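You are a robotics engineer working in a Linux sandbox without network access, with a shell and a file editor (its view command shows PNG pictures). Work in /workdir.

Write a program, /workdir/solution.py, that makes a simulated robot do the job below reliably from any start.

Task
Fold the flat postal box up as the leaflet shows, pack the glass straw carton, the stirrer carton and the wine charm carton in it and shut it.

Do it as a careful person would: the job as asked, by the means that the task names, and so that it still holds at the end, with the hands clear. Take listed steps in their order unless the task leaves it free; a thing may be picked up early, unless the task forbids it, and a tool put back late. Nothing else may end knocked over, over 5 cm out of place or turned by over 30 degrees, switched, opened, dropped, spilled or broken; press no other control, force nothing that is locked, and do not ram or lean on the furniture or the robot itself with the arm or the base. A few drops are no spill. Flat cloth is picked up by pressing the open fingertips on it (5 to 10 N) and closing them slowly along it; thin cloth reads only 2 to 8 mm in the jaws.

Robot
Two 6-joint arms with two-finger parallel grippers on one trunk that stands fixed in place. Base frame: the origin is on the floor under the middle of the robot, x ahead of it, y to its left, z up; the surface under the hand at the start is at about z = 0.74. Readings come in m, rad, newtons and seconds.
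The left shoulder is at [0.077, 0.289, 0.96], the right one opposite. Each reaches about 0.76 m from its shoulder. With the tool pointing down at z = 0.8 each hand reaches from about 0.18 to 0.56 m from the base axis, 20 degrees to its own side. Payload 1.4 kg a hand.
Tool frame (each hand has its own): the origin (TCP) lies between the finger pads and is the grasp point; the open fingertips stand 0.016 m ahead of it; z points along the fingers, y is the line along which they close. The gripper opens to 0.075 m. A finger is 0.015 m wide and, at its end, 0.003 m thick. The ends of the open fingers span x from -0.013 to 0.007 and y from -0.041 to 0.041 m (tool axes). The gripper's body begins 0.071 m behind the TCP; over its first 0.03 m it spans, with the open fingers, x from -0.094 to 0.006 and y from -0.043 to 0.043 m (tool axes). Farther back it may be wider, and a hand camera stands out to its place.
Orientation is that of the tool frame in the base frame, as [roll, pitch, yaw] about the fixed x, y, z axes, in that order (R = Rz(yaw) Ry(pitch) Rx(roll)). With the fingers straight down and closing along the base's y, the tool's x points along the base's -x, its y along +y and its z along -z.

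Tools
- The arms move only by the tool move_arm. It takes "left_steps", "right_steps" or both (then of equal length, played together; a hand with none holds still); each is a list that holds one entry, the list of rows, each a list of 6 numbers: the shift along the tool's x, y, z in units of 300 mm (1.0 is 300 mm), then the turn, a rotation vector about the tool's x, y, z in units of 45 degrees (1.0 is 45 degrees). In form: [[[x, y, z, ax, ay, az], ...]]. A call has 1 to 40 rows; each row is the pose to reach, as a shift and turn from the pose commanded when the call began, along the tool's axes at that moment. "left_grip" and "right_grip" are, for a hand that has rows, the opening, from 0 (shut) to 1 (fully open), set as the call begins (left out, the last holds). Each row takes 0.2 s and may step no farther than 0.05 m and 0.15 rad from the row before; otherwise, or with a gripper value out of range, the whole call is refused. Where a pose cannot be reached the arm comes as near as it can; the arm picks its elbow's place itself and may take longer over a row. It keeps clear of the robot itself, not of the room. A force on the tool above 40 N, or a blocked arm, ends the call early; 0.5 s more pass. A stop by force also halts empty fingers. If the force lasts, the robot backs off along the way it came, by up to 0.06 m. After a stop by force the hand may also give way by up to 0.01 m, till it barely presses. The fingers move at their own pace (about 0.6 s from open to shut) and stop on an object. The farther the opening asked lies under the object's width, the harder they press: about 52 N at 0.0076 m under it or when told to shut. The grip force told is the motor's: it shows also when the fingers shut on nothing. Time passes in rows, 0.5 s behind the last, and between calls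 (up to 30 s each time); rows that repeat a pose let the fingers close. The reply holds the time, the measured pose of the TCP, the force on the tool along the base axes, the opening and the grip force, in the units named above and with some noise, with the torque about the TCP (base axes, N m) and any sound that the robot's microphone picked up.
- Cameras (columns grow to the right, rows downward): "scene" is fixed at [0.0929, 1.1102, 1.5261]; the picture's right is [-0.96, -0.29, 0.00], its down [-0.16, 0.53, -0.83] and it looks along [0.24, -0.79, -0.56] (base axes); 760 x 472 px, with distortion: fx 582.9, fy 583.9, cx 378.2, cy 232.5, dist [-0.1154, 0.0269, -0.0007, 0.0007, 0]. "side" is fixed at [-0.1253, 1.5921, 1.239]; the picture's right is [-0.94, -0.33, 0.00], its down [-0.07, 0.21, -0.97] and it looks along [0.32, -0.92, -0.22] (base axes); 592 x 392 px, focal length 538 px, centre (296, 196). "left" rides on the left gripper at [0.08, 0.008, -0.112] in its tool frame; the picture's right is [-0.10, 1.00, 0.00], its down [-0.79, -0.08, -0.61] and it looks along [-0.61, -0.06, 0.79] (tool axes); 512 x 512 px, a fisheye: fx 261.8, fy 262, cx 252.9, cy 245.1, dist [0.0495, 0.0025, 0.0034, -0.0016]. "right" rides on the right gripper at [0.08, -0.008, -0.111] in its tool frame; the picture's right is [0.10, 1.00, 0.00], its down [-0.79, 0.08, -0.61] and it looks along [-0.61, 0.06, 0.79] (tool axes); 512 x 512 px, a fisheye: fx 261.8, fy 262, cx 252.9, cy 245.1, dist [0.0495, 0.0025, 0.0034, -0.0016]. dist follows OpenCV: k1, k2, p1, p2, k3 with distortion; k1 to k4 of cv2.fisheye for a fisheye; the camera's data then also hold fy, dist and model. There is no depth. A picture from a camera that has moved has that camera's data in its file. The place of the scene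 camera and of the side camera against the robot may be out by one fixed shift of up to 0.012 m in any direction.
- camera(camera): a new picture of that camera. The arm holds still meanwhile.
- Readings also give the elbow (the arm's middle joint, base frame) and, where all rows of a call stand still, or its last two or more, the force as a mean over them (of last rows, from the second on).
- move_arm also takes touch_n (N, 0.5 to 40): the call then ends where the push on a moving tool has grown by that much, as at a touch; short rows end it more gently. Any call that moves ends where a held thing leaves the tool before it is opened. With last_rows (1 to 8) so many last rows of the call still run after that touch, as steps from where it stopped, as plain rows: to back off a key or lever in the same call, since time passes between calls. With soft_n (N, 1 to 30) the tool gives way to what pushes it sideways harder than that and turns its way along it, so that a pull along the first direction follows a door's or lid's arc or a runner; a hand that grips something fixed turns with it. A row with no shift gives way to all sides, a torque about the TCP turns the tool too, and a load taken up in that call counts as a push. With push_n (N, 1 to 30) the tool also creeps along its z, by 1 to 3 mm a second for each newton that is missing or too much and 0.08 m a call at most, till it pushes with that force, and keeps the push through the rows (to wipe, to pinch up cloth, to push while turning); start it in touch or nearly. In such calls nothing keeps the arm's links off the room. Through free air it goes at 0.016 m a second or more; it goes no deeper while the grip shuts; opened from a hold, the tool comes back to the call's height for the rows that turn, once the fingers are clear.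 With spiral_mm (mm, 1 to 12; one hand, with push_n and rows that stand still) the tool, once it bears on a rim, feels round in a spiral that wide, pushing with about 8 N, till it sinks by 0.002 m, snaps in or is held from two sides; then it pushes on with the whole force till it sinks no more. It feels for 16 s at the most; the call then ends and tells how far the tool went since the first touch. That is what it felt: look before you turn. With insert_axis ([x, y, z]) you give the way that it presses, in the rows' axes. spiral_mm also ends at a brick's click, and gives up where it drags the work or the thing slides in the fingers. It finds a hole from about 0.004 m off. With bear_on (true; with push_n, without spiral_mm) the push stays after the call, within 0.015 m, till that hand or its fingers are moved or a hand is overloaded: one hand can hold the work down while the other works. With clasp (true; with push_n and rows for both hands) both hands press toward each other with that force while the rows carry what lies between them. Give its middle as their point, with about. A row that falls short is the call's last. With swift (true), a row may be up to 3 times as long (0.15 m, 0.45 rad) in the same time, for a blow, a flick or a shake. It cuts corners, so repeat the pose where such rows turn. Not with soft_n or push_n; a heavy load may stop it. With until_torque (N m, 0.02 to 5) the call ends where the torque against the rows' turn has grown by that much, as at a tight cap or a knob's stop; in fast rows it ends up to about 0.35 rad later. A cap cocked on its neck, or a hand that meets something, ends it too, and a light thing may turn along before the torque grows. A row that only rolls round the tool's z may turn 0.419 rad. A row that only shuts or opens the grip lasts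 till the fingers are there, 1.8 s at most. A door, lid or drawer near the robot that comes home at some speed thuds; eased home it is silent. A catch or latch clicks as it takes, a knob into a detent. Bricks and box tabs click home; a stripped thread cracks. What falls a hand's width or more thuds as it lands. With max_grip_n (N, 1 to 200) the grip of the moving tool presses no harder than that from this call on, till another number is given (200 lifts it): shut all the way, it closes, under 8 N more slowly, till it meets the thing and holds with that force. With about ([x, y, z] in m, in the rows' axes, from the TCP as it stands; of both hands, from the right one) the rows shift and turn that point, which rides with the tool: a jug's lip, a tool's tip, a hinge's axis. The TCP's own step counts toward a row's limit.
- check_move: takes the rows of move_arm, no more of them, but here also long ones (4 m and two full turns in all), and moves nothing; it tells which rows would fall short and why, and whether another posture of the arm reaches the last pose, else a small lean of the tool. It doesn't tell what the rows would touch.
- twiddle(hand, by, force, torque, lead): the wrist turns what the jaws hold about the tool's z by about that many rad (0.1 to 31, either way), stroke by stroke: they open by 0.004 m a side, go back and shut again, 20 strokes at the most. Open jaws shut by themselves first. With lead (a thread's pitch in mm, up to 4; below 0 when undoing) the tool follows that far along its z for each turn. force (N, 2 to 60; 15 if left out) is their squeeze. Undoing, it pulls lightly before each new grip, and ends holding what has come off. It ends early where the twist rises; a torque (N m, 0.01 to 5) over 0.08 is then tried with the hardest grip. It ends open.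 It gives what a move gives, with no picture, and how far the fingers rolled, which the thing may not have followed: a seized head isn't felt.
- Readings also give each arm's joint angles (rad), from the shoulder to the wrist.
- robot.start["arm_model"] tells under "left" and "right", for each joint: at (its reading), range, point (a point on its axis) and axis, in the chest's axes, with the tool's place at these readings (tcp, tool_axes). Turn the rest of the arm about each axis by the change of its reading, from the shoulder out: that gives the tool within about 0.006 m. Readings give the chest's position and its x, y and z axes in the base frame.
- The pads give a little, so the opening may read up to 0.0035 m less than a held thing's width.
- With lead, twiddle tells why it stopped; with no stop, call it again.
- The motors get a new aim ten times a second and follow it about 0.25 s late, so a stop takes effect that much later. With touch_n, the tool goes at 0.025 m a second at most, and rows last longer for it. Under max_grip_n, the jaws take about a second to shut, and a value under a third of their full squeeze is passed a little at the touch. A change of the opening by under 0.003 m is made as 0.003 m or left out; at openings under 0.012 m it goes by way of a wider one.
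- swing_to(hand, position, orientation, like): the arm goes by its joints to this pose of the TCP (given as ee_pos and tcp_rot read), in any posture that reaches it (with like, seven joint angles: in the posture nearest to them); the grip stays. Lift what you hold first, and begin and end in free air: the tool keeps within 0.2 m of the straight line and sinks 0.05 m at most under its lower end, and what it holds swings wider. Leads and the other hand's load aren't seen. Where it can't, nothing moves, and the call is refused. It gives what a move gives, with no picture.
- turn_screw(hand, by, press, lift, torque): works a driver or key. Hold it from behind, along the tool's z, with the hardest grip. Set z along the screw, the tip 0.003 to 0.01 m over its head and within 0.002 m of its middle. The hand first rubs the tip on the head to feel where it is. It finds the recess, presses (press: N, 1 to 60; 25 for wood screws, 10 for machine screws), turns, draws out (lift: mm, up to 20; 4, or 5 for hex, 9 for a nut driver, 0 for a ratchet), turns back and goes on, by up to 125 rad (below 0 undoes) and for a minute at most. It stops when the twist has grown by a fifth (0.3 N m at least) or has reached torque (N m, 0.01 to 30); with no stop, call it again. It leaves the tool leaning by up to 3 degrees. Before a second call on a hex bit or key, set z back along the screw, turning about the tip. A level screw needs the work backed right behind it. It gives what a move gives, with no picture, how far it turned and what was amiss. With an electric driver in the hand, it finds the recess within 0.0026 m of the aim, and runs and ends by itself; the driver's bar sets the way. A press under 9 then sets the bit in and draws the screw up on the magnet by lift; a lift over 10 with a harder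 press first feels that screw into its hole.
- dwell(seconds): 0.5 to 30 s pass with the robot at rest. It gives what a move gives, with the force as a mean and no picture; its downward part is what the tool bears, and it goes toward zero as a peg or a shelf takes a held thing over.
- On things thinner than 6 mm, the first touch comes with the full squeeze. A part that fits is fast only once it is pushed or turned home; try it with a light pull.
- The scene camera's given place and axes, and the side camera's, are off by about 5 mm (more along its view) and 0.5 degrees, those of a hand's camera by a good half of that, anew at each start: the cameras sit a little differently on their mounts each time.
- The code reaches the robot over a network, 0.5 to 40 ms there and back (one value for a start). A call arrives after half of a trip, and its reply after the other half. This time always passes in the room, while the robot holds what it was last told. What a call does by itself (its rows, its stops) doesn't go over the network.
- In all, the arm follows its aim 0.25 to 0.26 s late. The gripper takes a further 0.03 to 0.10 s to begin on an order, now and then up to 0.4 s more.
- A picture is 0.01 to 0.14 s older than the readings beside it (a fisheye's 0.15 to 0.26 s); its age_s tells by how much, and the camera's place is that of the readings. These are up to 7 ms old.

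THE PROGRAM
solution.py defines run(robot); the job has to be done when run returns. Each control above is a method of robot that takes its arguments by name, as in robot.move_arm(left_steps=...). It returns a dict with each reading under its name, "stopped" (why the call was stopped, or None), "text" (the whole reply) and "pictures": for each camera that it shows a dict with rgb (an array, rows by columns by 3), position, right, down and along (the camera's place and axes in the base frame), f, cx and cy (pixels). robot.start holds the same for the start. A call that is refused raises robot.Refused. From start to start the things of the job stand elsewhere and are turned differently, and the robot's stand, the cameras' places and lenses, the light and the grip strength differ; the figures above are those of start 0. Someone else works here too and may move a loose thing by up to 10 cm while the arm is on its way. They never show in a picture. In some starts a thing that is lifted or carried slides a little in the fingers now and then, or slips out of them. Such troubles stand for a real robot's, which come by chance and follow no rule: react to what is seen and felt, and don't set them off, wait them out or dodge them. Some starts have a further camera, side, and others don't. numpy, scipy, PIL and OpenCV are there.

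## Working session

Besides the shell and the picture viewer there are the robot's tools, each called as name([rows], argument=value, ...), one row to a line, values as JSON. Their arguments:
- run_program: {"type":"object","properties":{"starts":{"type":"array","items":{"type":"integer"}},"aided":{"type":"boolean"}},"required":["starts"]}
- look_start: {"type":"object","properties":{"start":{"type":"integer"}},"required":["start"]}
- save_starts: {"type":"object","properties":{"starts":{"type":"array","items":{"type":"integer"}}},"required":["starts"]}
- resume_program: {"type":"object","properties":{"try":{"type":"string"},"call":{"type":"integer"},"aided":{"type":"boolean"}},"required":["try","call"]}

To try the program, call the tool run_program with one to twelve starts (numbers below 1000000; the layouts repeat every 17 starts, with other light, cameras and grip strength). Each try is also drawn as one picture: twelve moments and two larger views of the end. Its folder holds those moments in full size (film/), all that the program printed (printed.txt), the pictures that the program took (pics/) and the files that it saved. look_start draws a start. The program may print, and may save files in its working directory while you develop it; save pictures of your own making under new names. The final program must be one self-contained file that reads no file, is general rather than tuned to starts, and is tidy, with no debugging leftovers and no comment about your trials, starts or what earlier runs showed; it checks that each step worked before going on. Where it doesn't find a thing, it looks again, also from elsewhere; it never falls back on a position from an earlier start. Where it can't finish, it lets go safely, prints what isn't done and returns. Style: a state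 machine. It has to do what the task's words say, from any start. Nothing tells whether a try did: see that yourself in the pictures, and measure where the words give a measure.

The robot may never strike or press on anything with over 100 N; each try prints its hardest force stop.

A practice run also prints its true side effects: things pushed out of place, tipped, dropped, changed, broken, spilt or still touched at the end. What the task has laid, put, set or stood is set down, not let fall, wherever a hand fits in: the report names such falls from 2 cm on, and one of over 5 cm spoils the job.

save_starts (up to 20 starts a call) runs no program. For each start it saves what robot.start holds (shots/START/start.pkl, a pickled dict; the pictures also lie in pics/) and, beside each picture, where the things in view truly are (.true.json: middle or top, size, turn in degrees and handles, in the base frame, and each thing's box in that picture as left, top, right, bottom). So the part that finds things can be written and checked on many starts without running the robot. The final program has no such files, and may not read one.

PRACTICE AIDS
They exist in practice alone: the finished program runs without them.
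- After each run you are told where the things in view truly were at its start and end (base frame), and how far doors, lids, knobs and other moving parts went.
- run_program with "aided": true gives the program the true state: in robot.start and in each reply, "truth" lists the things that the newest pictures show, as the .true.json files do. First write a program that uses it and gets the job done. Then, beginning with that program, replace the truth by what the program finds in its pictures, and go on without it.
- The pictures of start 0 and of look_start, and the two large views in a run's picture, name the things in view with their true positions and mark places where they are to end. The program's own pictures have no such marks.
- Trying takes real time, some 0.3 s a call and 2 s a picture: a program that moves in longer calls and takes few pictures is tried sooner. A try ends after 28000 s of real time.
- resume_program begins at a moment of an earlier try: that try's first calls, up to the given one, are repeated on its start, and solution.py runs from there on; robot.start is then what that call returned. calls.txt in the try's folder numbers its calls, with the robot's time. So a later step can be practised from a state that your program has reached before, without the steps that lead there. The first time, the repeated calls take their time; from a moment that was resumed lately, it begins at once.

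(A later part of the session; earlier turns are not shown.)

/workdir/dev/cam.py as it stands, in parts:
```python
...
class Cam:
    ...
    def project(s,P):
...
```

```bash
cd /workdir/dev && cat > kin.py <<'E'
import numpy as np
import cv2
from scipy.spatial.transform import Rotation as Rot

def rotvec(v):
    v = np.asarray(v, float); a = np.linalg.norm(v)
    if a < 1e-12: return np.eye(3)
    k = v / a; K = np.array([[0,-k[2],k[1]],[k[2],0,-k[0]],[-k[1],k[0],0]])
    return np.eye(3) + np.sin(a)*K + (1-np.cos(a))*K@K
def logrot(R): return Rot.from_matrix(R).as_rotvec()
def rx(d): return rotvec([np.radians(d),0,0])
def ry(d): return rotvec([0,np.radians(d),0])
def rz(d): return rotvec([0,0,np.radians(d)])
def pose(p, R=None):
    T = np.eye(4); T[:3,3] = p
    if R is not None: T[:3,:3] = R
    return T
def inv(T):
    return pose(-T[:3,:3].T@T[:3,3], T[:3,:3].T)
def app(T,P): return np.asarray(P,float)@T[:3,:3].T+T[:3,3]
def unit(v):
    v = np.asarray(v, float); return v/np.linalg.norm(v)
def frame(z, x):
    z = unit(z); x = np.asarray(x,float); x = unit(x - z*(x@z))
    return np.column_stack([x, np.cross(z,x), z])
def rpy(R): return Rot.from_matrix(R).as_euler('xyz')
def from_rpy(a): return Rot.from_euler('xyz', a).as_matrix()
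DOWN=frame([0,0,-1],[-1,0,0])
SIDE={'left':1,'right':-1}
LIM=np.array([[-2.58,3.01],[-1.535,2.059],[0.035,3.054],[-1.535,1.535],[0.035,3.106],[-2.059,2.059]])
R0=np.array([[0,0,1.],[0,1,0],[-1,0,0]])
def ik(hand,T):
    """joint angles (6) as read, and margin to limits (rad); margin<0: unreachable"""
    s=SIDE[hand]; R=T[:3,:3]
    W=T[:3,3]-R@np.array([0.044,0,0.1663])-np.array([0.06,0.3*s,0.96])
    a1=np.arctan2(W[1],W[0]); c,n=np.cos(a1),np.sin(a1)
    M=np.array([[c,n,0],[-n,c,0],[0,0,1]])@R@R0.T
    phi=np.arctan2(-M[2,0],M[0,0]); a5=np.arcsin(np.clip(M[1,0],-1,1)); a6=np.arctan2(-M[1,2],M[1,1])
    if phi<-np.pi/2: phi+=2*np.pi
    r=np.hypot(W[0],W[1])-0.02-0.074*np.cos(phi); z=W[2]+0.074*np.sin(phi)
    L1,L2,g=0.264,np.hypot(0.245,0.06),np.arctan2(0.06,0.245)
    d=np.hypot(r,z); ce=(d*d-L1*L1-L2*L2)/(2*L1*L2)
    e=np.arccos(np.clip(ce,-1,1))
    q2=np.arctan2(r,z)-np.arctan2(L2*np.sin(e),L1+L2*np.cos(e)); q3=e+g
    q4=phi-q2-q3+np.pi/2
    q=np.array([-s*a1,q2,q3,q4,np.pi/2+s*a5,-s*a6])
    m=min((q-LIM[:,0]).min(),(LIM[:,1]-q).min(),(L1+L2-d)*10)
    return q,m
def links(hand,q):
    """shoulder, elbow, wrist pitch, wrist centre, tool pose"""
    s=SIDE[hand]; A=rotvec([0,0,-s*q[0]]); p0=np.array([0.06,0.3*s,0.96])+A@[0.02,0,0]
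    p1=p0+A@rotvec([0,q[1],0])@[0,0,0.264]
    B=A@rotvec([0,q[1]+q[2]-np.pi/2,0]); p2=p1+B@[0.245,0,0.06]
    C=B@rotvec([0,q[3],0]); p3=p2+C@[0.074,0,0]
    R=C@rotvec([0,0,s*(q[4]-np.pi/2)])@rotvec([-s*q[5],0,0])@R0
    return p0,p1,p2,p3,pose(p3+R@[0.044,0,0.1663],R),C
CAM_R=np.array([[0,1,0],[-0.7915,0,-0.6112],[-0.6112,0,0.7915]])
def look_pose(cam_pos, target, down):
    al=unit(np.array(target,float)-cam_pos); rt=unit(np.cross(down,al)); dn=np.cross(al,rt)
    R=np.column_stack([rt,dn,al])@CAM_R; u,_,vt=np.linalg.svd(R); R=u@vt
    return pose(np.array(cam_pos)-R@np.array([0.08,0,-0.112]),R)
E
cat > hw.py <<'E'
LOG=open('log.txt','w') if 'NOLOG' not in globals() else None
def log(*a):
    print(*a,file=LOG,flush=True)
np.set_printoptions(precision=4,suppress=True,linewidth=200)
def meas(r,h): return pose(r[h+'_ee_pos'],from_rpy(r[h+'_tcp_rot']))
def interp(A,B,step=0.03,ang=0.12,about=None):
    w=logrot(B[:3,:3]@A[:3,:3].T); 
    o=np.zeros(3) if about is None else np.array(about)
    a,b=app(A,o),app(B,o)
    n=max(1,int(np.ceil(max(np.linalg.norm(B[:3,3]-A[:3,3])/step,np.linalg.norm(w)/ang))))
    out=[]
    for i in range(1,n+1):
        R=rotvec(w*i/n)@A[:3,:3]; out.append(pose(a+(b-a)*i/n-R@o,R))
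    return out
E
python3 - <<'E'
import pickle
from kin import *
np.set_printoptions(precision=4,suppress=True,linewidth=150)
d=pickle.load(open('../shots/3/start.pkl','rb'))
for h in SIDE:
    T=pose(d[h+'_ee_pos'],from_rpy(d[h+'_tcp_rot'])); q,m=ik(h,T); print(q,m,d[h+'_joint angles'],np.abs(links(h,q)[4]-T).max())
T=pose([0.4,0.1,0.8],rx(20)@ry(-30)@rz(30)@DOWN)
for h in SIDE:
    q,m=ik(h,T);print(q,m,np.abs(links(h,q)[4]-T).max())
for y in (0.27,0.1):
  for cp in ([0.55,y,1.05],[0.6,y,1.0],[0.58,y,0.98],[0.55,y,0.95]):
    T=look_pose(np.array(cp),[0.85,y,0.90],[0,0,1]); print(cp,T[:3,3],T[:3,2],ik('left',T))
for cp in ([0.36,-0.10,0.85],[0.36,-0.12,0.9],[0.2,0.0,0.9]):
  for dn in ([0,0,1],[1,0,0],[1,0,1]):
    T=look_pose(np.array(cp),[0.36,0.1,0.92],dn); print(cp,dn,T[:3,3],ik('right',T))
E
```

```text
[0.1557 0.0661 1.8606 1.2054 1.5686 0.1521] 0.3295912041225395 [0.157, 0.066, 0.0, 1.861, 1.206, 1.569, 0.154] 2.220446049250313e-16
[-0.3781  0.113   1.8234  1.2218  1.5778 -0.3745] 0.3131644231004953 [-0.379, 0.112, 0.0, 1.824, 1.222, 1.578, -0.374] 2.220446049250313e-16
[0.6815 0.5393 1.928  0.4312 2.1472 1.0383] 0.9588011183262801 1.1102230246251565e-16
[0.8995 0.7813 1.5486 0.2233 1.7796 0.4069] 1.065317840599379 2.220446049250313e-16
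[0.55, 0.27, 1.05] [0.6707 0.27   0.9839] [ 0.4346  0.     -0.9006] (array([0.0518, 1.1131, 0.2402, 1.3393, 1.5933, 0.0467]), np.float64(-0.7092677634425903))
[0.6, 0.27, 1.0] [0.7258 0.27   0.9442] [ 0.5079  0.     -0.8614] (array([0.0484, 1.208 , 0.2402, 1.1612, 1.5954, 0.0417]), np.float64(-0.8534062663599085))
[0.58, 0.27, 0.98] [0.7104 0.27   0.936 ] [ 0.5852  0.     -0.8109] (array([0.0509, 1.2132, 0.2402, 1.0636, 1.6006, 0.0413]), np.float64(-0.45554807766454153))
[0.55, 0.27, 0.95] [0.6848 0.27   0.9223] [ 0.6802  0.     -0.733 ] (array([0.0551, 1.0121, 0.6857, 0.6965, 1.6083, 0.0404]), np.float64(0.1274802667923458))
[0.55, 0.1, 1.05] [0.6707 0.1    0.9839] [ 0.4346  0.     -0.9006] (array([0.3331, 1.1366, 0.2402, 1.3369, 1.7134, 0.3021]), np.float64(-1.021284252975253))
[0.6, 0.1, 1.0] [0.7258 0.1    0.9442] [ 0.5079  0.     -0.8614] (array([0.3124, 1.2249, 0.2402, 1.1653, 1.7275, 0.2714]), np.float64(-1.1572701929716334))
[0.58, 0.1, 0.98] [0.7104 0.1    0.936 ] [ 0.5852  0.     -0.8109] (array([0.3275, 1.2315, 0.2402, 1.0705, 1.7602, 0.2688]), np.float64(-0.7768512505490399))
[0.55, 0.1, 0.95] [0.6848 0.1    0.9223] [ 0.6802  0.     -0.733 ] (array([0.3523, 1.2497, 0.2402, 0.9352, 1.8078, 0.2633]), np.float64(-0.22236494975572674))
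[0.36, -0.1, 0.85] [0, 0, 1] [0.36   0.0315 0.8906] (array([ 0.5588,  0.373 ,  2.2425, -0.4847,  0.6358, -0.4672]), np.float64(0.6007710944901238))
[0.36, -0.1, 0.85] [1, 0, 0] [0.3549 0.0298 0.8954] (array([ 0.4916,  1.8726,  0.2402,  3.5517,  0.3267, -2.7077]), np.float64(-2.0167276919466595))
[0.36, -0.1, 0.85] [1, 0, 1] [0.3563 0.031  0.8921] (array([ 0.4706,  0.8414,  1.4477,  0.8125,  0.135 , -0.7652]), np.float64(0.10001620470609321))
[0.36, -0.12, 0.9] [0, 0, 1] [0.36   0.0174 0.9073] (array([ 0.5898,  0.2794,  2.0468,  0.0974,  0.7939, -0.6762]), np.float64(0.758935465780274))
[0.36, -0.12, 0.9] [1, 0, 0] [0.3549 0.017  0.9125] (array([ 0.4581,  1.7242,  0.2402,  3.0927,  0.2137, -1.9637]), np.float64(-1.5577045876830493))
[0.36, -0.12, 0.9] [1, 0, 1] [0.3564 0.0173 0.9088] (array([ 0.4793,  0.7725,  1.3603,  1.0164,  0.366 , -0.7223]), np.float64(0.3309826277487794))
[0.2, 0.0, 0.9] [0, 0, 1] [0.3164 0.0728 0.9094] (array([ 1.1047,  0.219 ,  2.1821, -0.2059,  2.0289,  0.3085]), np.float64(0.87187227111087))
[0.2, 0.0, 0.9] [1, 0, 0] [0.3132 0.0767 0.9153] (array([ 0.7194,  0.9284,  2.4018, -1.9701,  1.0808,  1.7388]), np.float64(-0.4350945495456282))
[0.2, 0.0, 0.9] [1, 0, 1] [0.315  0.0749 0.9101] (array([ 0.923 ,  0.1807,  2.3747, -0.5278,  1.5826,  0.6001]), np.float64(0.6793073158138707))
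```

```bash
cd /workdir/dev && cat > e1.py <<'E'
def run(robot):
    def sw(h,T):
        try:
            r=robot.swing_to(hand=h,position=list(T[:3,3]),orientation=list(rpy(T[:3,:3])))
            log('want',T[:3,3].round(4),rpy(T[:3,:3]).round(3),'got',r[h+'_ee_pos'],r[h+'_tcp_rot']); return r
        except robot.Refused as e: log('refused',e)
    def pic(c,name):
        r=robot.camera(camera=c); p=r['pictures'][c]
        import pickle; pickle.dump(p,open(name+'.pkl','wb'))
        log(name,[t['name'][-12:] for t in r['truth']])
    for y in (0.28,0.2):
        sw('left',look_pose(np.array([0.56,y,0.92]),[0.86,y-(0.0 if y>0.25 else 0.1),0.86],[0,0,1]))
        pic('left',f'leaf{y}')
    sw('left',pose([0.45,0.17,0.86],DOWN))
    sw('right',look_pose(np.array([0.36,-0.12,0.9]),[0.36,0.1,0.86],[0,0,1]))
    for g in (1,0):
      for a in (0,45,90,-45,-90):
        r=sw('left',pose([0.36,0.14,0.88],rz(a)@DOWN))
        r=robot.move_arm(left_steps=[[[0]*6]*2],left_grip=g)
        log(meas(r,'left').tolist())
        pic('right',f'g{g}_{a}')
    pic('left','closed')
E
cat kin.py hw.py e1.py > ../solution.py
```

```text
(no output)
```

run_program(starts=[0], aided=true)

```text
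start 0: the program ran to its end; ended at 25 s after 37 calls; force stops 0; side effects: none; picture: runs/003_start0/film.png
truly, at the start (base frame, m): flat postal box middle [0.393, 0.166, 0.741], turned -92.0 degrees; glass straw carton middle [0.25, -0.158, 0.753], turned 71.0 degrees; flat postal box inside top [0.395, 0.166, 0.743], turned -92.0 degrees; stirrer carton middle [0.319, -0.185, 0.753], turned 68.0 degrees; wine charm carton middle [0.387, -0.213, 0.754], turned 65.0 degrees; white order tray middle [0.319, -0.185, 0.746], turned 68.0 degrees; flat postal box front wall middle [0.29, 0.169, 0.741], turned to -0.0 degrees (shut 90.0, open 0.0); flat postal box wall top middle [0.26, 0.17, 0.741], turned to -0.0 degrees (shut 90.0, open 0.0); flat postal box right front ear middle [0.287, 0.041, 0.741], turned to -0.0 degrees (shut 90.0, open 0.0); flat postal box inner wall middle [0.231, 0.171, 0.741], turned to 0.0 degrees (shut 90.0, open 0.0); flat postal box right side middle [0.39, 0.038, 0.741], turned to 0.0 degrees (shut 90.0, open 0.0); flat postal box left front ear middle [0.295, 0.297, 0.741], turned to -0.0 degrees (shut 90.0, open 0.0); flat postal box back wall middle [0.497, 0.162, 0.741], turned to -0.0 degrees (shut 90.0, open 0.0); flat postal box left side middle [0.397, 0.294, 0.741], turned to 0.0 degrees (shut 90.0, open 0.0); flat postal box right back ear middle [0.492, 0.035, 0.741], turned to 0.0 degrees (shut 90.0, open 0.0); flat postal box left back ear middle [0.5, 0.29, 0.741], turned to 0.0 degrees (shut 90.0, open 0.0)
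truly, at the end (base frame, m): flat postal box middle [0.393, 0.166, 0.741], turned -92.0 degrees; glass straw carton middle [0.25, -0.158, 0.753], turned 71.0 degrees; flat postal box inside top [0.395, 0.166, 0.743], turned -92.0 degrees; stirrer carton middle [0.319, -0.185, 0.753], turned 68.0 degrees; wine charm carton middle [0.387, -0.213, 0.754], turned 65.0 degrees; flat postal box right side middle [0.39, 0.038, 0.741], turned to 0.0 degrees (shut 90.0, open 0.0); flat postal box front wall middle [0.29, 0.169, 0.741], turned to -0.0 degrees (shut 90.0, open 0.0); flat postal box right front ear middle [0.287, 0.041, 0.741], turned to -0.0 degrees (shut 90.0, open 0.0); flat postal box wall top middle [0.26, 0.17, 0.741], turned to -0.0 degrees (shut 90.0, open 0.0); flat postal box right back ear middle [0.492, 0.035, 0.741], turned to 0.0 degrees (shut 90.0, open 0.0); flat postal box back wall middle [0.497, 0.162, 0.741], turned to -0.0 degrees (shut 90.0, open 0.0); flat postal box inner wall middle [0.231, 0.171, 0.741], turned to 0.0 degrees (shut 90.0, open 0.0); flat postal box left side middle [0.397, 0.294, 0.741], turned to 0.0 degrees (shut 90.0, open 0.0); flat postal box left front ear middle [0.295, 0.297, 0.741], turned to -0.0 degrees (shut 90.0, open 0.0); flat postal box left back ear middle [0.5, 0.29, 0.741], turned to 0.0 degrees (shut 90.0, open 0.0); white order tray middle [0.319, -0.185, 0.746], turned 68.0 degrees
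truly, parts that move: flat postal box front wall turns from 90 (shut) to 0 (open) degrees: -0 at the start, -0 to -0 on the way, -0 at the end; flat postal box wall top turns from 90 (shut) to 0 (open) degrees: -0 at the start, -0 to -0 on the way, -0 at the end; flat postal box right front ear turns from 90 (shut) to 0 (open) degrees: -0 at the start, -0 to -0 on the way, -0 at the end; flat postal box inner wall turns from 90 (shut) to 0 (open) degrees: 0 at the start, 0 to 0 on the way, 0 at the end; flat postal box right side turns from 90 (shut) to 0 (open) degrees: 0 at the start, 0 to 0 on the way, 0 at the end; flat postal box left front ear turns from 90 (shut) to 0 (open) degrees: -0 at the start, -0 to -0 on the way, -0 at the end; flat postal box back wall turns from 90 (shut) to 0 (open) degrees: -0 at the start, -0 to -0 on the way, -0 at the end; flat postal box left side turns from 90 (shut) to 0 (open) degrees: 0 at the start, 0 to 0 on the way, 0 at the end
```

```bash
cd /workdir/dev; cut -c1-220 ../runs/003_start0/log.txt | head -12; python3 - <<'E'
import pickle
from cam import *
from kin import *
def pin(c,tgt,down,f,w,h):
    al=unit(np.array(tgt)-c.pos); rt=unit(np.cross(down,al)); dn=np.cross(al,rt)
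    u,v=np.meshgrid(np.arange(w)-w/2,np.arange(h)-h/2)
    P=c.pos+al+rt*u[...,None]/f+dn*v[...,None]/f
    uv=c.project(P).astype(np.float32)
    return cv2.remap(c.rgb,uv[...,0],uv[...,1],cv2.INTER_CUBIC)[...,::-1]
ims=[]
for n in ('leaf0.28','leaf0.2'):
    c=Cam(pickle.load(open(f'../runs/003_start0/{n}.pkl','rb')))
    ims.append(pin(c,[0.83,0.19,0.87],[0,0,-1],600,1000,760))
cv2.imwrite('../v/a.png',np.hstack(ims))
ims=[]
for g in (1,0):
  for a in (0,45,90,-45,-90):
    c=Cam(pickle.load(open(f'../runs/003_start0/g{g}_{a}.pkl','rb')))
    im=pin(c,[0.37,0.14,0.93],[0,0,-1],440,380,420)
    ims.append((255*(im/255.)**0.6).astype(np.uint8))
cv2.imwrite('../v/b.png',np.vstack([np.hstack(ims[:5]),np.hstack(ims[5:])]))
E
```

```text
want [0.6939 0.28   0.888 ] [3.142 0.716 3.142] got [0.6973, 0.2811, 0.9011] [-3.128, 0.749, -3.129]
leaf0.28 ['t postal box', 'straw carton', 'l box inside', 'irrer carton', 'charm carton', 'eft lid wing', 'box lid flap', 'stal box lid', ' box leaflet', 'e order tray', 'eft back ear', 'ox back wall', 'ght lid wing', 'o
want [0.6873 0.1576 0.8893] [3.142 0.726 2.82 ] got [0.6828, 0.1535, 0.8813] [-3.138, 0.703, 2.824]
leaf0.2 ['t postal box', 'straw carton', 'l box inside', 'irrer carton', 'charm carton', 'box lid flap', 'stal box lid', 'ght lid wing', 'eft lid wing', ' box leaflet', 'ox back wall', 'e order tray', 'ght back ear', 'ef
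want [0.45 0.17 0.86] [3.142 0.    3.142] got [0.446, 0.1706, 0.8535] [-3.138, -0.035, 3.136]
want [0.36   0.0144 0.8703] [ 3.142  0.733 -1.571] got [0.3644, 0.0141, 0.8773] [-3.121, 0.74, -1.569]
want [0.36 0.14 0.88] [3.142 0.    3.142] got [0.3586, 0.1385, 0.8773] [-3.135, -0.019, 3.135]
[[-0.9997137859455866, 0.006417805644079287, -0.023046864451730407, 0.3578], [0.006590862166349696, 0.9999505962696281, -0.007440803445799822, 0.139], [0.02299797222030218, -0.007590572490245407, -0.9997066952276673, 0.8
g1_0 ['t postal box', 'straw carton', 'l box inside', 'irrer carton', 'charm carton', 'x right side', 'x front wall', 'ht front ear', 'box wall top', 'x inner wall', 'ght back ear', 'ox back wall', 'ox left side', 'ft fr
want [0.36 0.14 0.88] [-3.142  0.    -2.356] got [0.3577, 0.1381, 0.877] [3.127, -0.016, -2.365]
[[-0.7146027290771234, -0.6991952507622361, -0.021655043455537773, 0.3575], [-0.6993239359801637, 0.7148015849490666, -0.0021741020018117094, 0.138], [0.016999181178498732, 0.013590270999361475, -0.9997631381349407, 0.87
g1_45 ['t postal box', 'straw carton', 'l box inside', 'irrer carton', 'charm carton', 'x right side', 'x front wall', 'ht front ear', 'box wall top', 'x inner wall', 'ght back ear', 'ox back wall', 'ox left side', 'ft f
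```

View /workdir/v/a.png

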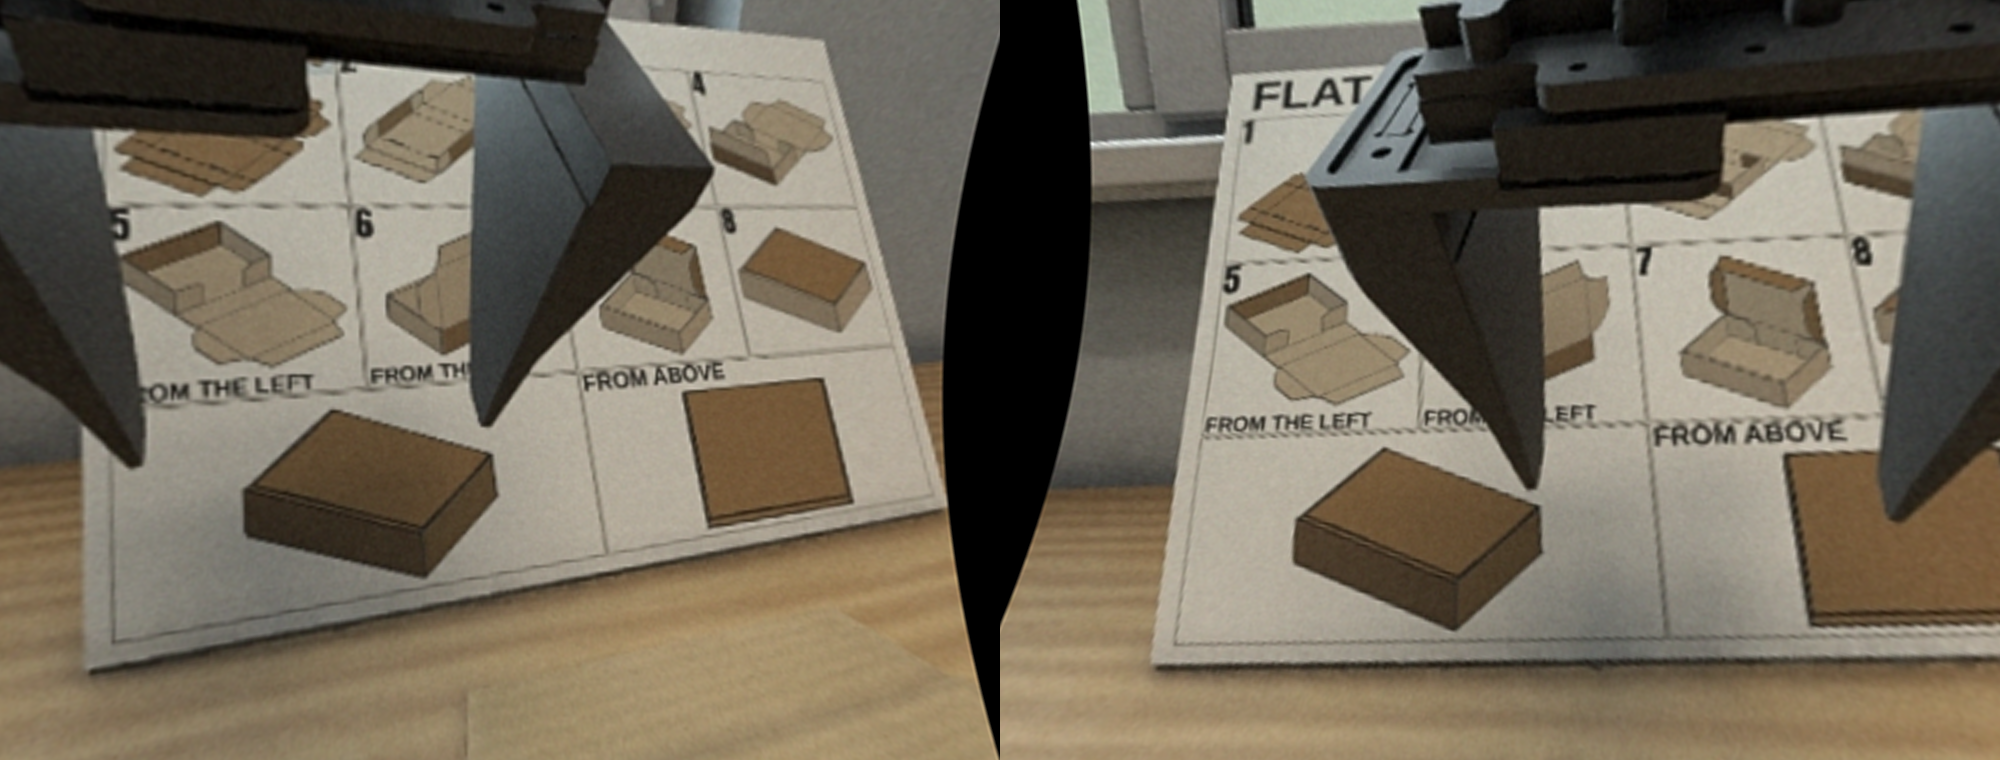

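View /workdir/v/b.png

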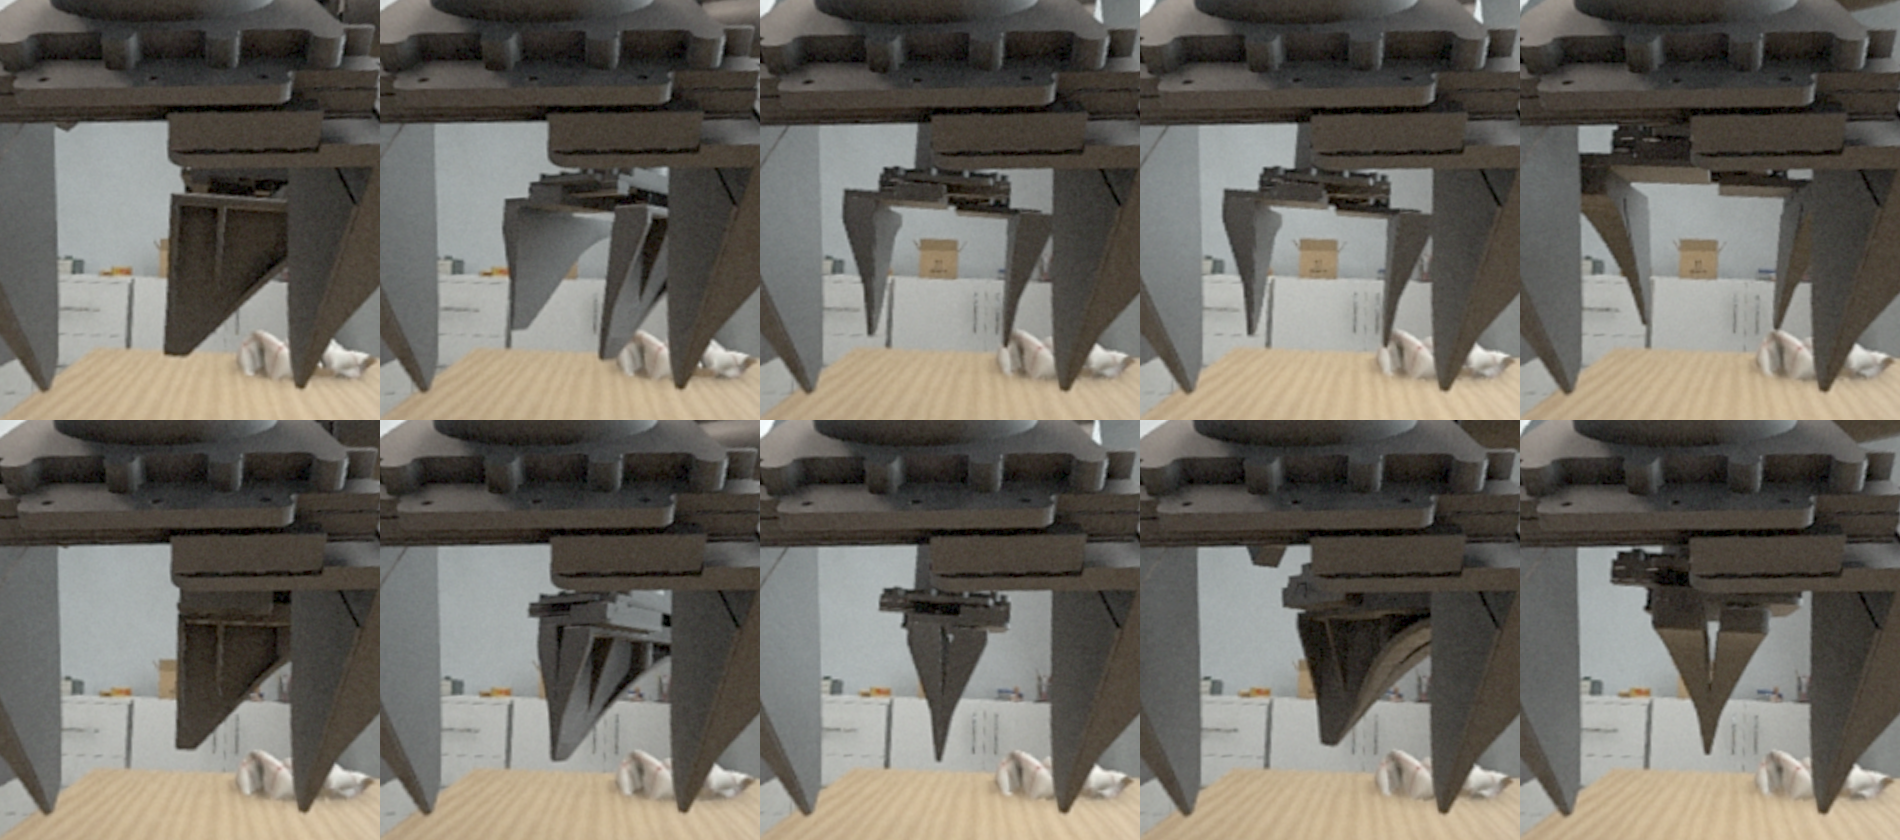

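```bash
cd /workdir/dev; python3 - <<'E'
import pickle,re,ast
from cam import *
from kin import *
Ts=[np.array(ast.literal_eval(l)) for l in open('../runs/003_start0/log.txt') if l.startswith('[[')]
names=[f'g{g}_{a}' for g in (1,0) for a in (0,45,90,-45,-90)]
def view(n,o,a,b,ra,rb):
    T=Ts[names.index(n)]; c=Cam(pickle.load(open(f'../runs/003_start0/{n}.pkl','rb')))
    A,B=np.meshgrid(np.arange(*ra,0.00025),np.arange(*rb,0.00025))
    P=np.array(o)+A[...,None]*np.array(a)+B[...,None]*np.array(b)
    uv=c.project(app(T,P)).astype(np.float32)
    im=cv2.remap(c.rgb,uv[...,0],uv[...,1],cv2.INTER_CUBIC)[...,::-1]; im=(255*(im/255.)**0.6).astype(np.uint8)
    for x in np.arange(-0.1,0.1,0.01):
        for z in np.arange(-0.1,0.1,0.01):
            cv2.circle(im,(int(round((x-ra[0])/0.00025)),int(round((z-rb[0])/0.00025))),1 if abs(x)>1e-3 and abs(z)>1e-3 else 2,(0,0,255),-1)
    return im
cv2.imwrite('../v/a.png',np.hstack([view('g0_0',[0,0,0],[1,0,0],[0,0,1],(-0.09,0.03),(-0.1,0.03)),view('g0_90',[0.005,0,0],[0,1,0],[0,0,1],(-0.05,0.05),(-0.1,0.03)),view('g1_90',[0.005,0,0],[0,1,0],[0,0,1],(-0.08,0.08),(-0.1,0.03))]))
# leaflet
c=Cam(pickle.load(open('../shots/15/start.pkl','rb'))['pictures']['scene'])
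src=np.float32([[8,281],[168,108],[262,224],[159,391]])
H=cv2.getPerspectiveTransform(src,np.float32([[0,0],[1260,0],[1260,890],[0,890]]))
cv2.imwrite('../v/b.png',cv2.warpPerspective(c.rgb,H,(1260,620),flags=cv2.INTER_CUBIC)[...,::-1])
E
```

```text
(no output)
```

View /workdir/v/a.png

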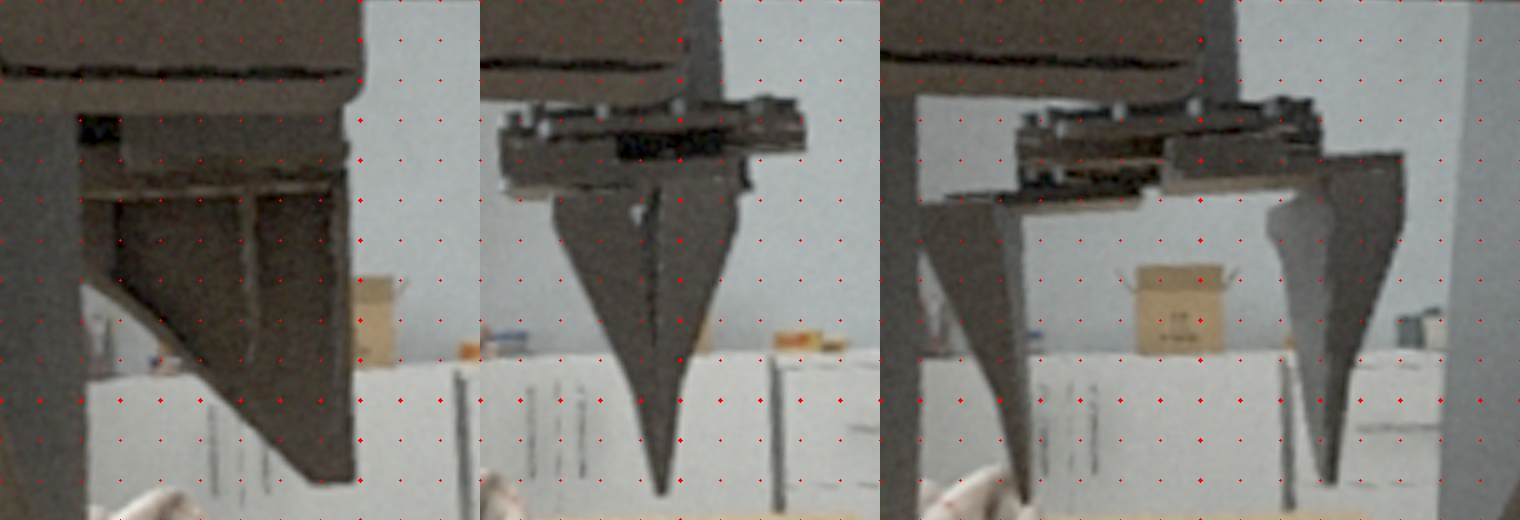

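View /workdir/v/b.png

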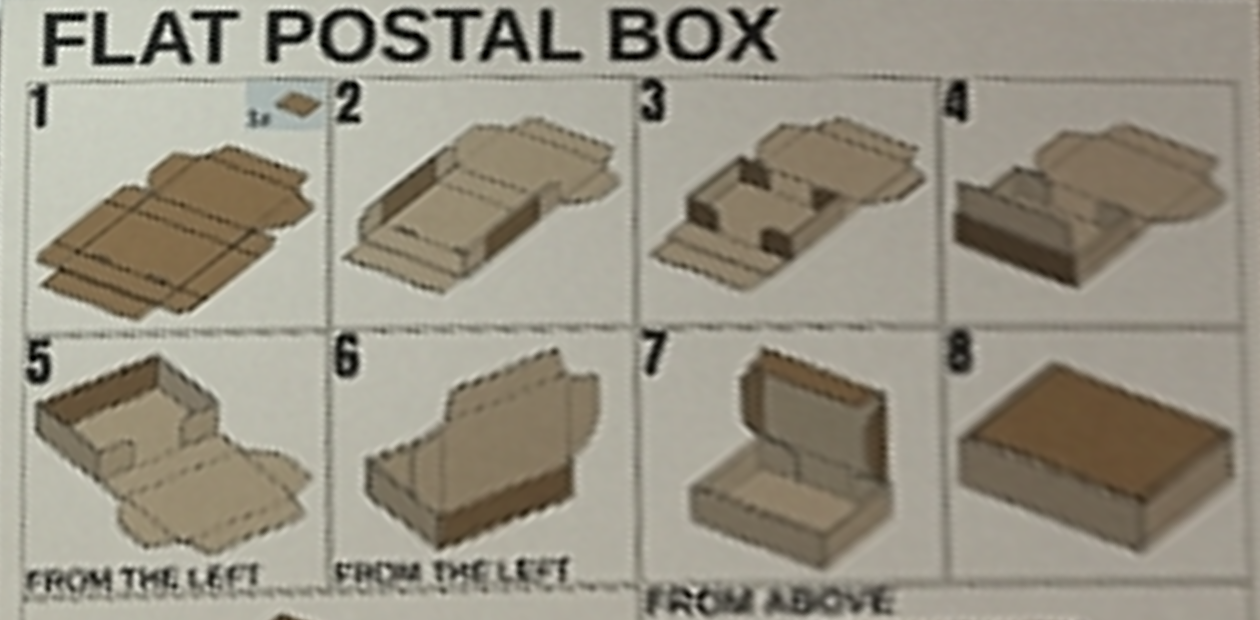

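```bash
cd /workdir/dev; python3 - <<'E'
import pickle,json,glob
from cam import *
from kin import *
np.set_printoptions(precision=4,suppress=True,linewidth=150)
acc={}
for s in range(17):
    T={}
    for f in glob.glob(f'../shots/{s}/pics/*.true.json'):
        for t in json.load(open(f))['things']: T[t['name']]=t
    b=T['flat postal box']; 
    f=T['flat postal box left side']['pivot']; g=T['flat postal box right side']['pivot']
    yaw=np.degrees(np.arctan2(f[1]-g[1],f[0]-g[0]))-90
    B=pose([b['centre'][0],b['centre'][1],0.74],rz(yaw))
    for n,t in T.items():
        if 'pivot' in t: acc.setdefault(n,[]).append(app(inv(B),[t['pivot'],t['centre'],t.get('handles',[t['centre']])[0]]).ravel())
    if s in(15,):
        c=Cam(pickle.load(open(f'../shots/{s}/start.pkl','rb'))['pictures']['scene'])
        U,V=np.meshgrid(np.arange(-0.22,0.36,0.0004),np.arange(0.18,-0.18,-0.0004))
        uv=c.project(app(B,np.stack([U,V,0*U+0.003],-1))).astype(np.float32)
        im=cv2.remap(c.rgb,uv[...,0],uv[...,1],cv2.INTER_CUBIC)[...,::-1].copy()
        for x in np.arange(-0.2,0.36,0.02):
            for y in np.arange(-0.16,0.18,0.02):
                cv2.circle(im,(int(round((x+0.22)/0.0004)),int(round((0.18-y)/0.0004))),1 if abs(x)>1e-3 and abs(y)>1e-3 else 2,(0,0,255),-1)
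        cv2.imwrite('../v/a.png',im)
for n,a in acc.items(): print(n[15:].ljust(18),len(a),np.mean(a,0))
E
```

```text
 front wall        17 [-0.0766  0.      0.001  -0.1033 -0.      0.001  -0.1033 -0.      0.001 ]
 wall top          17 [-0.1296  0.0001  0.001  -0.1331  0.      0.001  -0.1331  0.      0.001 ]
 right front ear   14 [-0.073  -0.1286  0.001  -0.1024 -0.1279  0.001  -0.1249 -0.1237  0.001 ]
 inner wall        17 [-0.1363  0.      0.001  -0.1625  0.      0.001  -0.1807  0.0001  0.001 ]
 right side        17 [ 0.0001 -0.1014  0.001   0.0001 -0.128   0.001   0.0001 -0.128   0.001 ]
 left front ear    16 [-0.0732  0.1289  0.001  -0.1025  0.128   0.001  -0.1252  0.1174  0.001 ]
 back wall         17 [ 0.0767  0.0001  0.001   0.1033 -0.      0.001   0.1033 -0.      0.001 ]
 left side         17 [0.0001 0.1015 0.001  0.     0.1282 0.001  0.     0.1282 0.001 ]
 right back ear    12 [ 0.0734 -0.1287  0.001   0.1026 -0.1279  0.001   0.1253 -0.1237  0.001 ]
 left back ear     15 [0.0733 0.1288 0.001  0.1027 0.128  0.001  0.1253 0.1175 0.001 ]
 right lid wing    2 [ 0.2013 -0.0971  0.001   0.2041 -0.1176  0.001   0.2168 -0.1341  0.001 ]
 lid               5 [ 0.1297 -0.0003  0.001   0.2012 -0.0005  0.001   0.2012 -0.0005  0.001 ]
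 left lid wing     7 [0.2016 0.0969 0.001  0.2047 0.1171 0.001  0.2172 0.1341 0.001 ]
```

View /workdir/v/a.png

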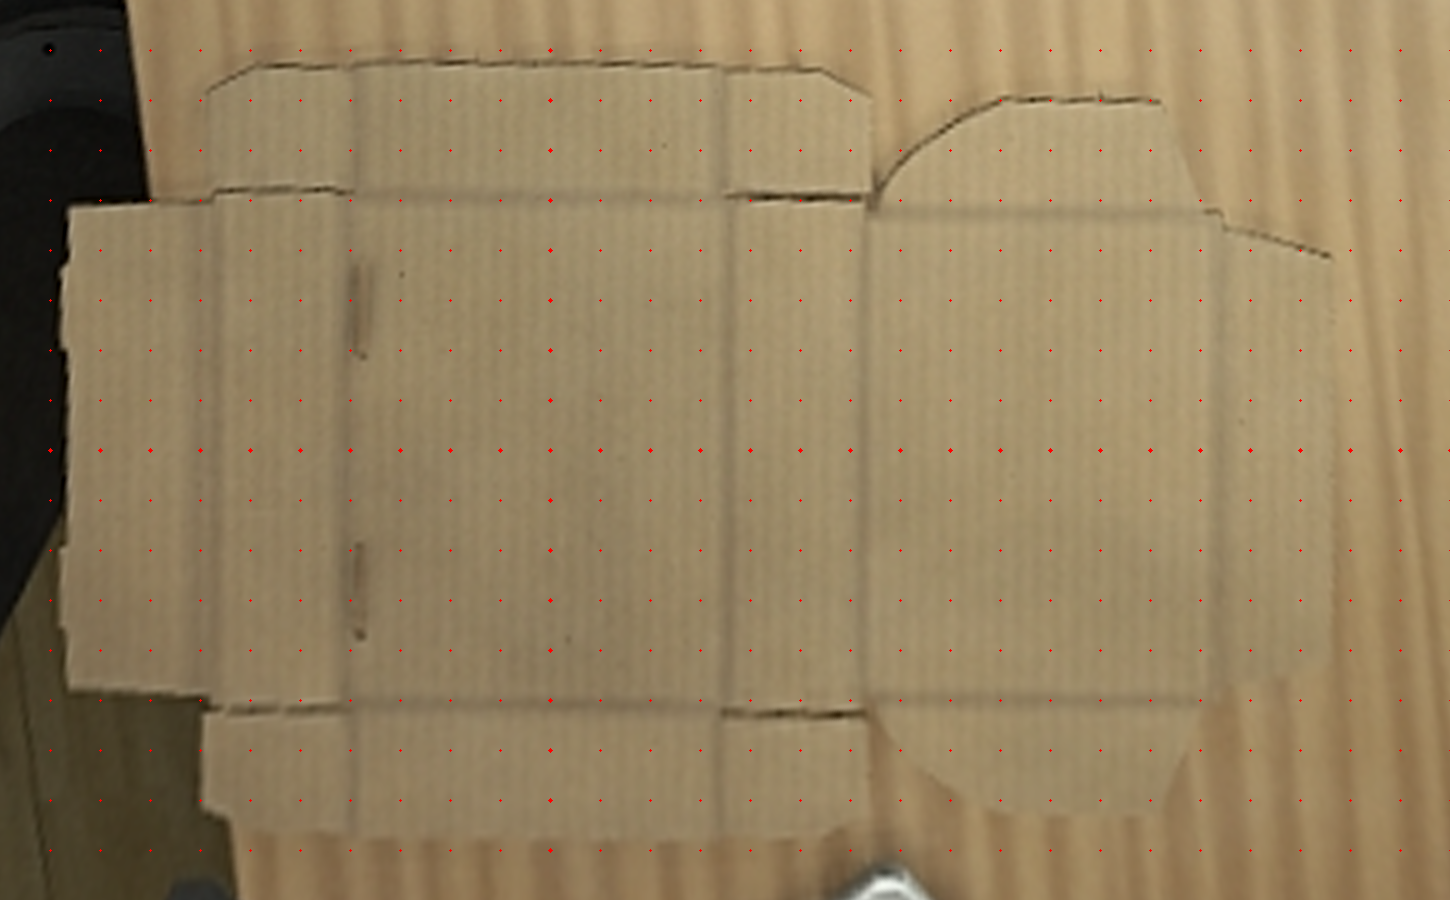

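```bash
cd /workdir/dev && cat >> hw.py <<'E'
import pickle
class Bot:
    def __init__(s,robot,cmd=None):
        s.robot=robot; s.r=robot.start; s.rec=[]
        s.cmd=cmd or {h:meas(s.r,h) for h in SIDE}
    def T(s,h): return meas(s.r,h)
    def note(s,r,tag=''):
        s.r=r; s.rec.append(dict(tag=tag,cmd={h:s.cmd[h].copy() for h in SIDE},r={k:v for k,v in r.items() if k not in('pictures',)}))
    def save(s): pickle.dump(s.rec,open('rec.pkl','wb'))
    def swing(s,h,T):
        r=s.robot.swing_to(hand=h,position=list(T[:3,3]),orientation=list(rpy(T[:3,:3]))); s.cmd[h]=T.copy(); s.note(r,'swing'); return r
    def rows(s,paths,grips={},tag='',**kw):
        n=max(len(p) for p in paths.values()); a={}
        for h,p in paths.items():
            p=list(p)+[p[-1]]*(n-len(p)); I=inv(s.cmd[h]); rows=[]
            for T in p:
                D=I@T; rows.append([float(v) for v in np.r_[D[:3,3]/0.3,logrot(D[:3,:3])/(np.pi/4)]])
            a[h+'_steps']=[rows]
            if h in grips: a[h+'_grip']=grips[h]
        r=s.robot.move_arm(**a,**kw)
        for h,p in paths.items(): s.cmd[h]=p[-1].copy()
        s.note(r,tag)
        if r['stopped']: log('STOPPED',tag,r['stopped'])
        return r
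    def go(s,goals,grips={},step=0.03,ang=0.12,tag='',**kw):
        return s.rows({h:interp(s.cmd[h],T,step,ang) for h,T in goals.items()},grips,tag,**kw)
    def pic(s,c,name=None):
        r=s.robot.camera(camera=c); p=r['pictures'][c]; s.truth=r.get('truth')
        if name: pickle.dump(dict(p=p,truth=s.truth,r={k:v for k,v in s.r.items() if k!='pictures'},cmd=s.cmd),open(name+'.pkl','wb'))
        return p
E
cat > e1.py <<'E'
def run(robot):
    b=Bot(robot); rng=np.random.default_rng(0)
    home={'left':pose([0.38,0.24,0.88],DOWN),'right':pose([0.38,-0.2,0.88],DOWN)}
    for h in SIDE: b.swing(h,home[h])
    for i in range(24):
        g={}
        for h in SIDE:
            while 1:
                T=pose(home[h][:3,3]+rng.uniform(-1,1,3)*[0.13,0.09,0.04],rx(rng.uniform(-30,30))@ry(rng.uniform(-40,10))@rz(rng.uniform(-50,50))@DOWN)
                if min(ik(h,X)[1] for X in interp(b.cmd[h],T))>0.15: break
            g[h]=T
        b.go(g,tag='big')
        if i%4==0: b.note(robot.dwell(seconds=1.0),'dwell')
        d={h:unit(rng.normal(size=3))*0.003 for h in SIDE}
        for k in range(4):
            b.go({h:pose(b.cmd[h][:3,3]+d[h],b.cmd[h][:3,:3]) for h in SIDE},tag='small')
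    b.go({'left':pose([0.40,0.40,0.82],DOWN),'right':home['right']},{'left':0})
    b.go({'left':pose([0.40,0.40,0.775],DOWN)})
    for z in list(np.arange(0.77,0.725,-0.004))+list(np.arange(0.73,0.78,0.006)):
        r=b.rows({'left':[pose([0.40,0.40,z],DOWN)]*3},tag='press')
        log(round(z,3),r['left_ee_pos'],r['left_tcp_rot'],r['left_contact_force'])
    b.save()
E
cat kin.py hw.py e1.py > ../solution.py
```

```text
(no output)
```

run_program(starts=[0])

```text
start 0: the program ran to its end; ended at 164 s after 151 calls; force stops 0; side effects: none; picture: runs/004_start0/film.png
truly, at the start (base frame, m): flat postal box middle [0.393, 0.166, 0.741], turned -92.0 degrees; glass straw carton middle [0.25, -0.158, 0.753], turned 71.0 degrees; flat postal box inside top [0.395, 0.166, 0.743], turned -92.0 degrees; stirrer carton middle [0.319, -0.185, 0.753], turned 68.0 degrees; wine charm carton middle [0.387, -0.213, 0.754], turned 65.0 degrees; white order tray middle [0.319, -0.185, 0.746], turned 68.0 degrees; flat postal box front wall middle [0.29, 0.169, 0.741], turned to -0.0 degrees (shut 90.0, open 0.0); flat postal box wall top middle [0.26, 0.17, 0.741], turned to -0.0 degrees (shut 90.0, open 0.0); flat postal box right front ear middle [0.287, 0.041, 0.741], turned to -0.0 degrees (shut 90.0, open 0.0); flat postal box inner wall middle [0.231, 0.171, 0.741], turned to 0.0 degrees (shut 90.0, open 0.0); flat postal box right side middle [0.39, 0.038, 0.741], turned to 0.0 degrees (shut 90.0, open 0.0); flat postal box left front ear middle [0.295, 0.297, 0.741], turned to -0.0 degrees (shut 90.0, open 0.0); flat postal box back wall middle [0.497, 0.162, 0.741], turned to -0.0 degrees (shut 90.0, open 0.0); flat postal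 box left side middle [0.397, 0.294, 0.741], turned to 0.0 degrees (shut 90.0, open 0.0); flat postal box right back ear middle [0.492, 0.035, 0.741], turned to 0.0 degrees (shut 90.0, open 0.0); flat postal box left back ear middle [0.5, 0.29, 0.741], turned to 0.0 degrees (shut 90.0, open 0.0)
truly, at the end (base frame, m): flat postal box middle [0.393, 0.166, 0.741], turned -92.0 degrees; glass straw carton middle [0.25, -0.158, 0.753], turned 71.0 degrees; flat postal box inside top [0.395, 0.166, 0.743], turned -92.0 degrees; stirrer carton middle [0.319, -0.185, 0.753], turned 68.0 degrees; wine charm carton middle [0.387, -0.213, 0.754], turned 65.0 degrees; flat postal box left side middle [0.397, 0.294, 0.741], turned to 0.0 degrees (shut 90.0, open 0.0); flat postal box left back ear middle [0.5, 0.29, 0.741], turned to 0.0 degrees (shut 90.0, open 0.0); flat postal box left front ear middle [0.295, 0.297, 0.741], turned to -0.0 degrees (shut 90.0, open 0.0); white order tray middle [0.319, -0.185, 0.746], turned 68.0 degrees; flat postal box left lid wing middle [0.602, 0.276, 0.741], turned to 0.0 degrees (shut 90.0, open 0.0); flat postal box back wall middle [0.497, 0.162, 0.741], turned to -0.0 degrees (shut 90.0, open 0.0); flat postal box front wall middle [0.29, 0.169, 0.741], turned to -0.0 degrees (shut 90.0, open 0.0); flat postal box wall top middle [0.26, 0.17, 0.741], turned to -0.0 degrees (shut 90.0, open 0.0); duster middle [0.532, 0.645, 0.76], its own corners [[0.591, 0.668, 0.741], [0.651, 0.613, 0.764], [0.456, 0.598, 0.741], [0.532, 0.745, 0.741]], 23% lying open; flat postal box right side middle [0.39, 0.038, 0.741], turned to 0.0 degrees (shut 90.0, open 0.0); flat postal box inner wall middle [0.231, 0.171, 0.741], turned to 0.0 degrees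 (shut 90.0, open 0.0)
truly, parts that move: flat postal box front wall turns from 90 (shut) to 0 (open) degrees: -0 at the start, -0 to -0 on the way, -0 at the end; flat postal box wall top turns from 90 (shut) to 0 (open) degrees: -0 at the start, -0 to -0 on the way, -0 at the end; flat postal box right front ear turns from 90 (shut) to 0 (open) degrees: -0 at the start, -0 to -0 on the way, -0 at the end; flat postal box inner wall turns from 90 (shut) to 0 (open) degrees: 0 at the start, 0 to 0 on the way, 0 at the end; flat postal box right side turns from 90 (shut) to 0 (open) degrees: 0 at the start, 0 to 0 on the way, 0 at the end; flat postal box left front ear turns from 90 (shut) to 0 (open) degrees: -0 at the start, -0 to -0 on the way, -0 at the end; flat postal box back wall turns from 90 (shut) to 0 (open) degrees: -0 at the start, -0 to -0 on the way, -0 at the end; flat postal box left side turns from 90 (shut) to 0 (open) degrees: 0 at the start, 0 to 0 on the way, 0 at the end
```

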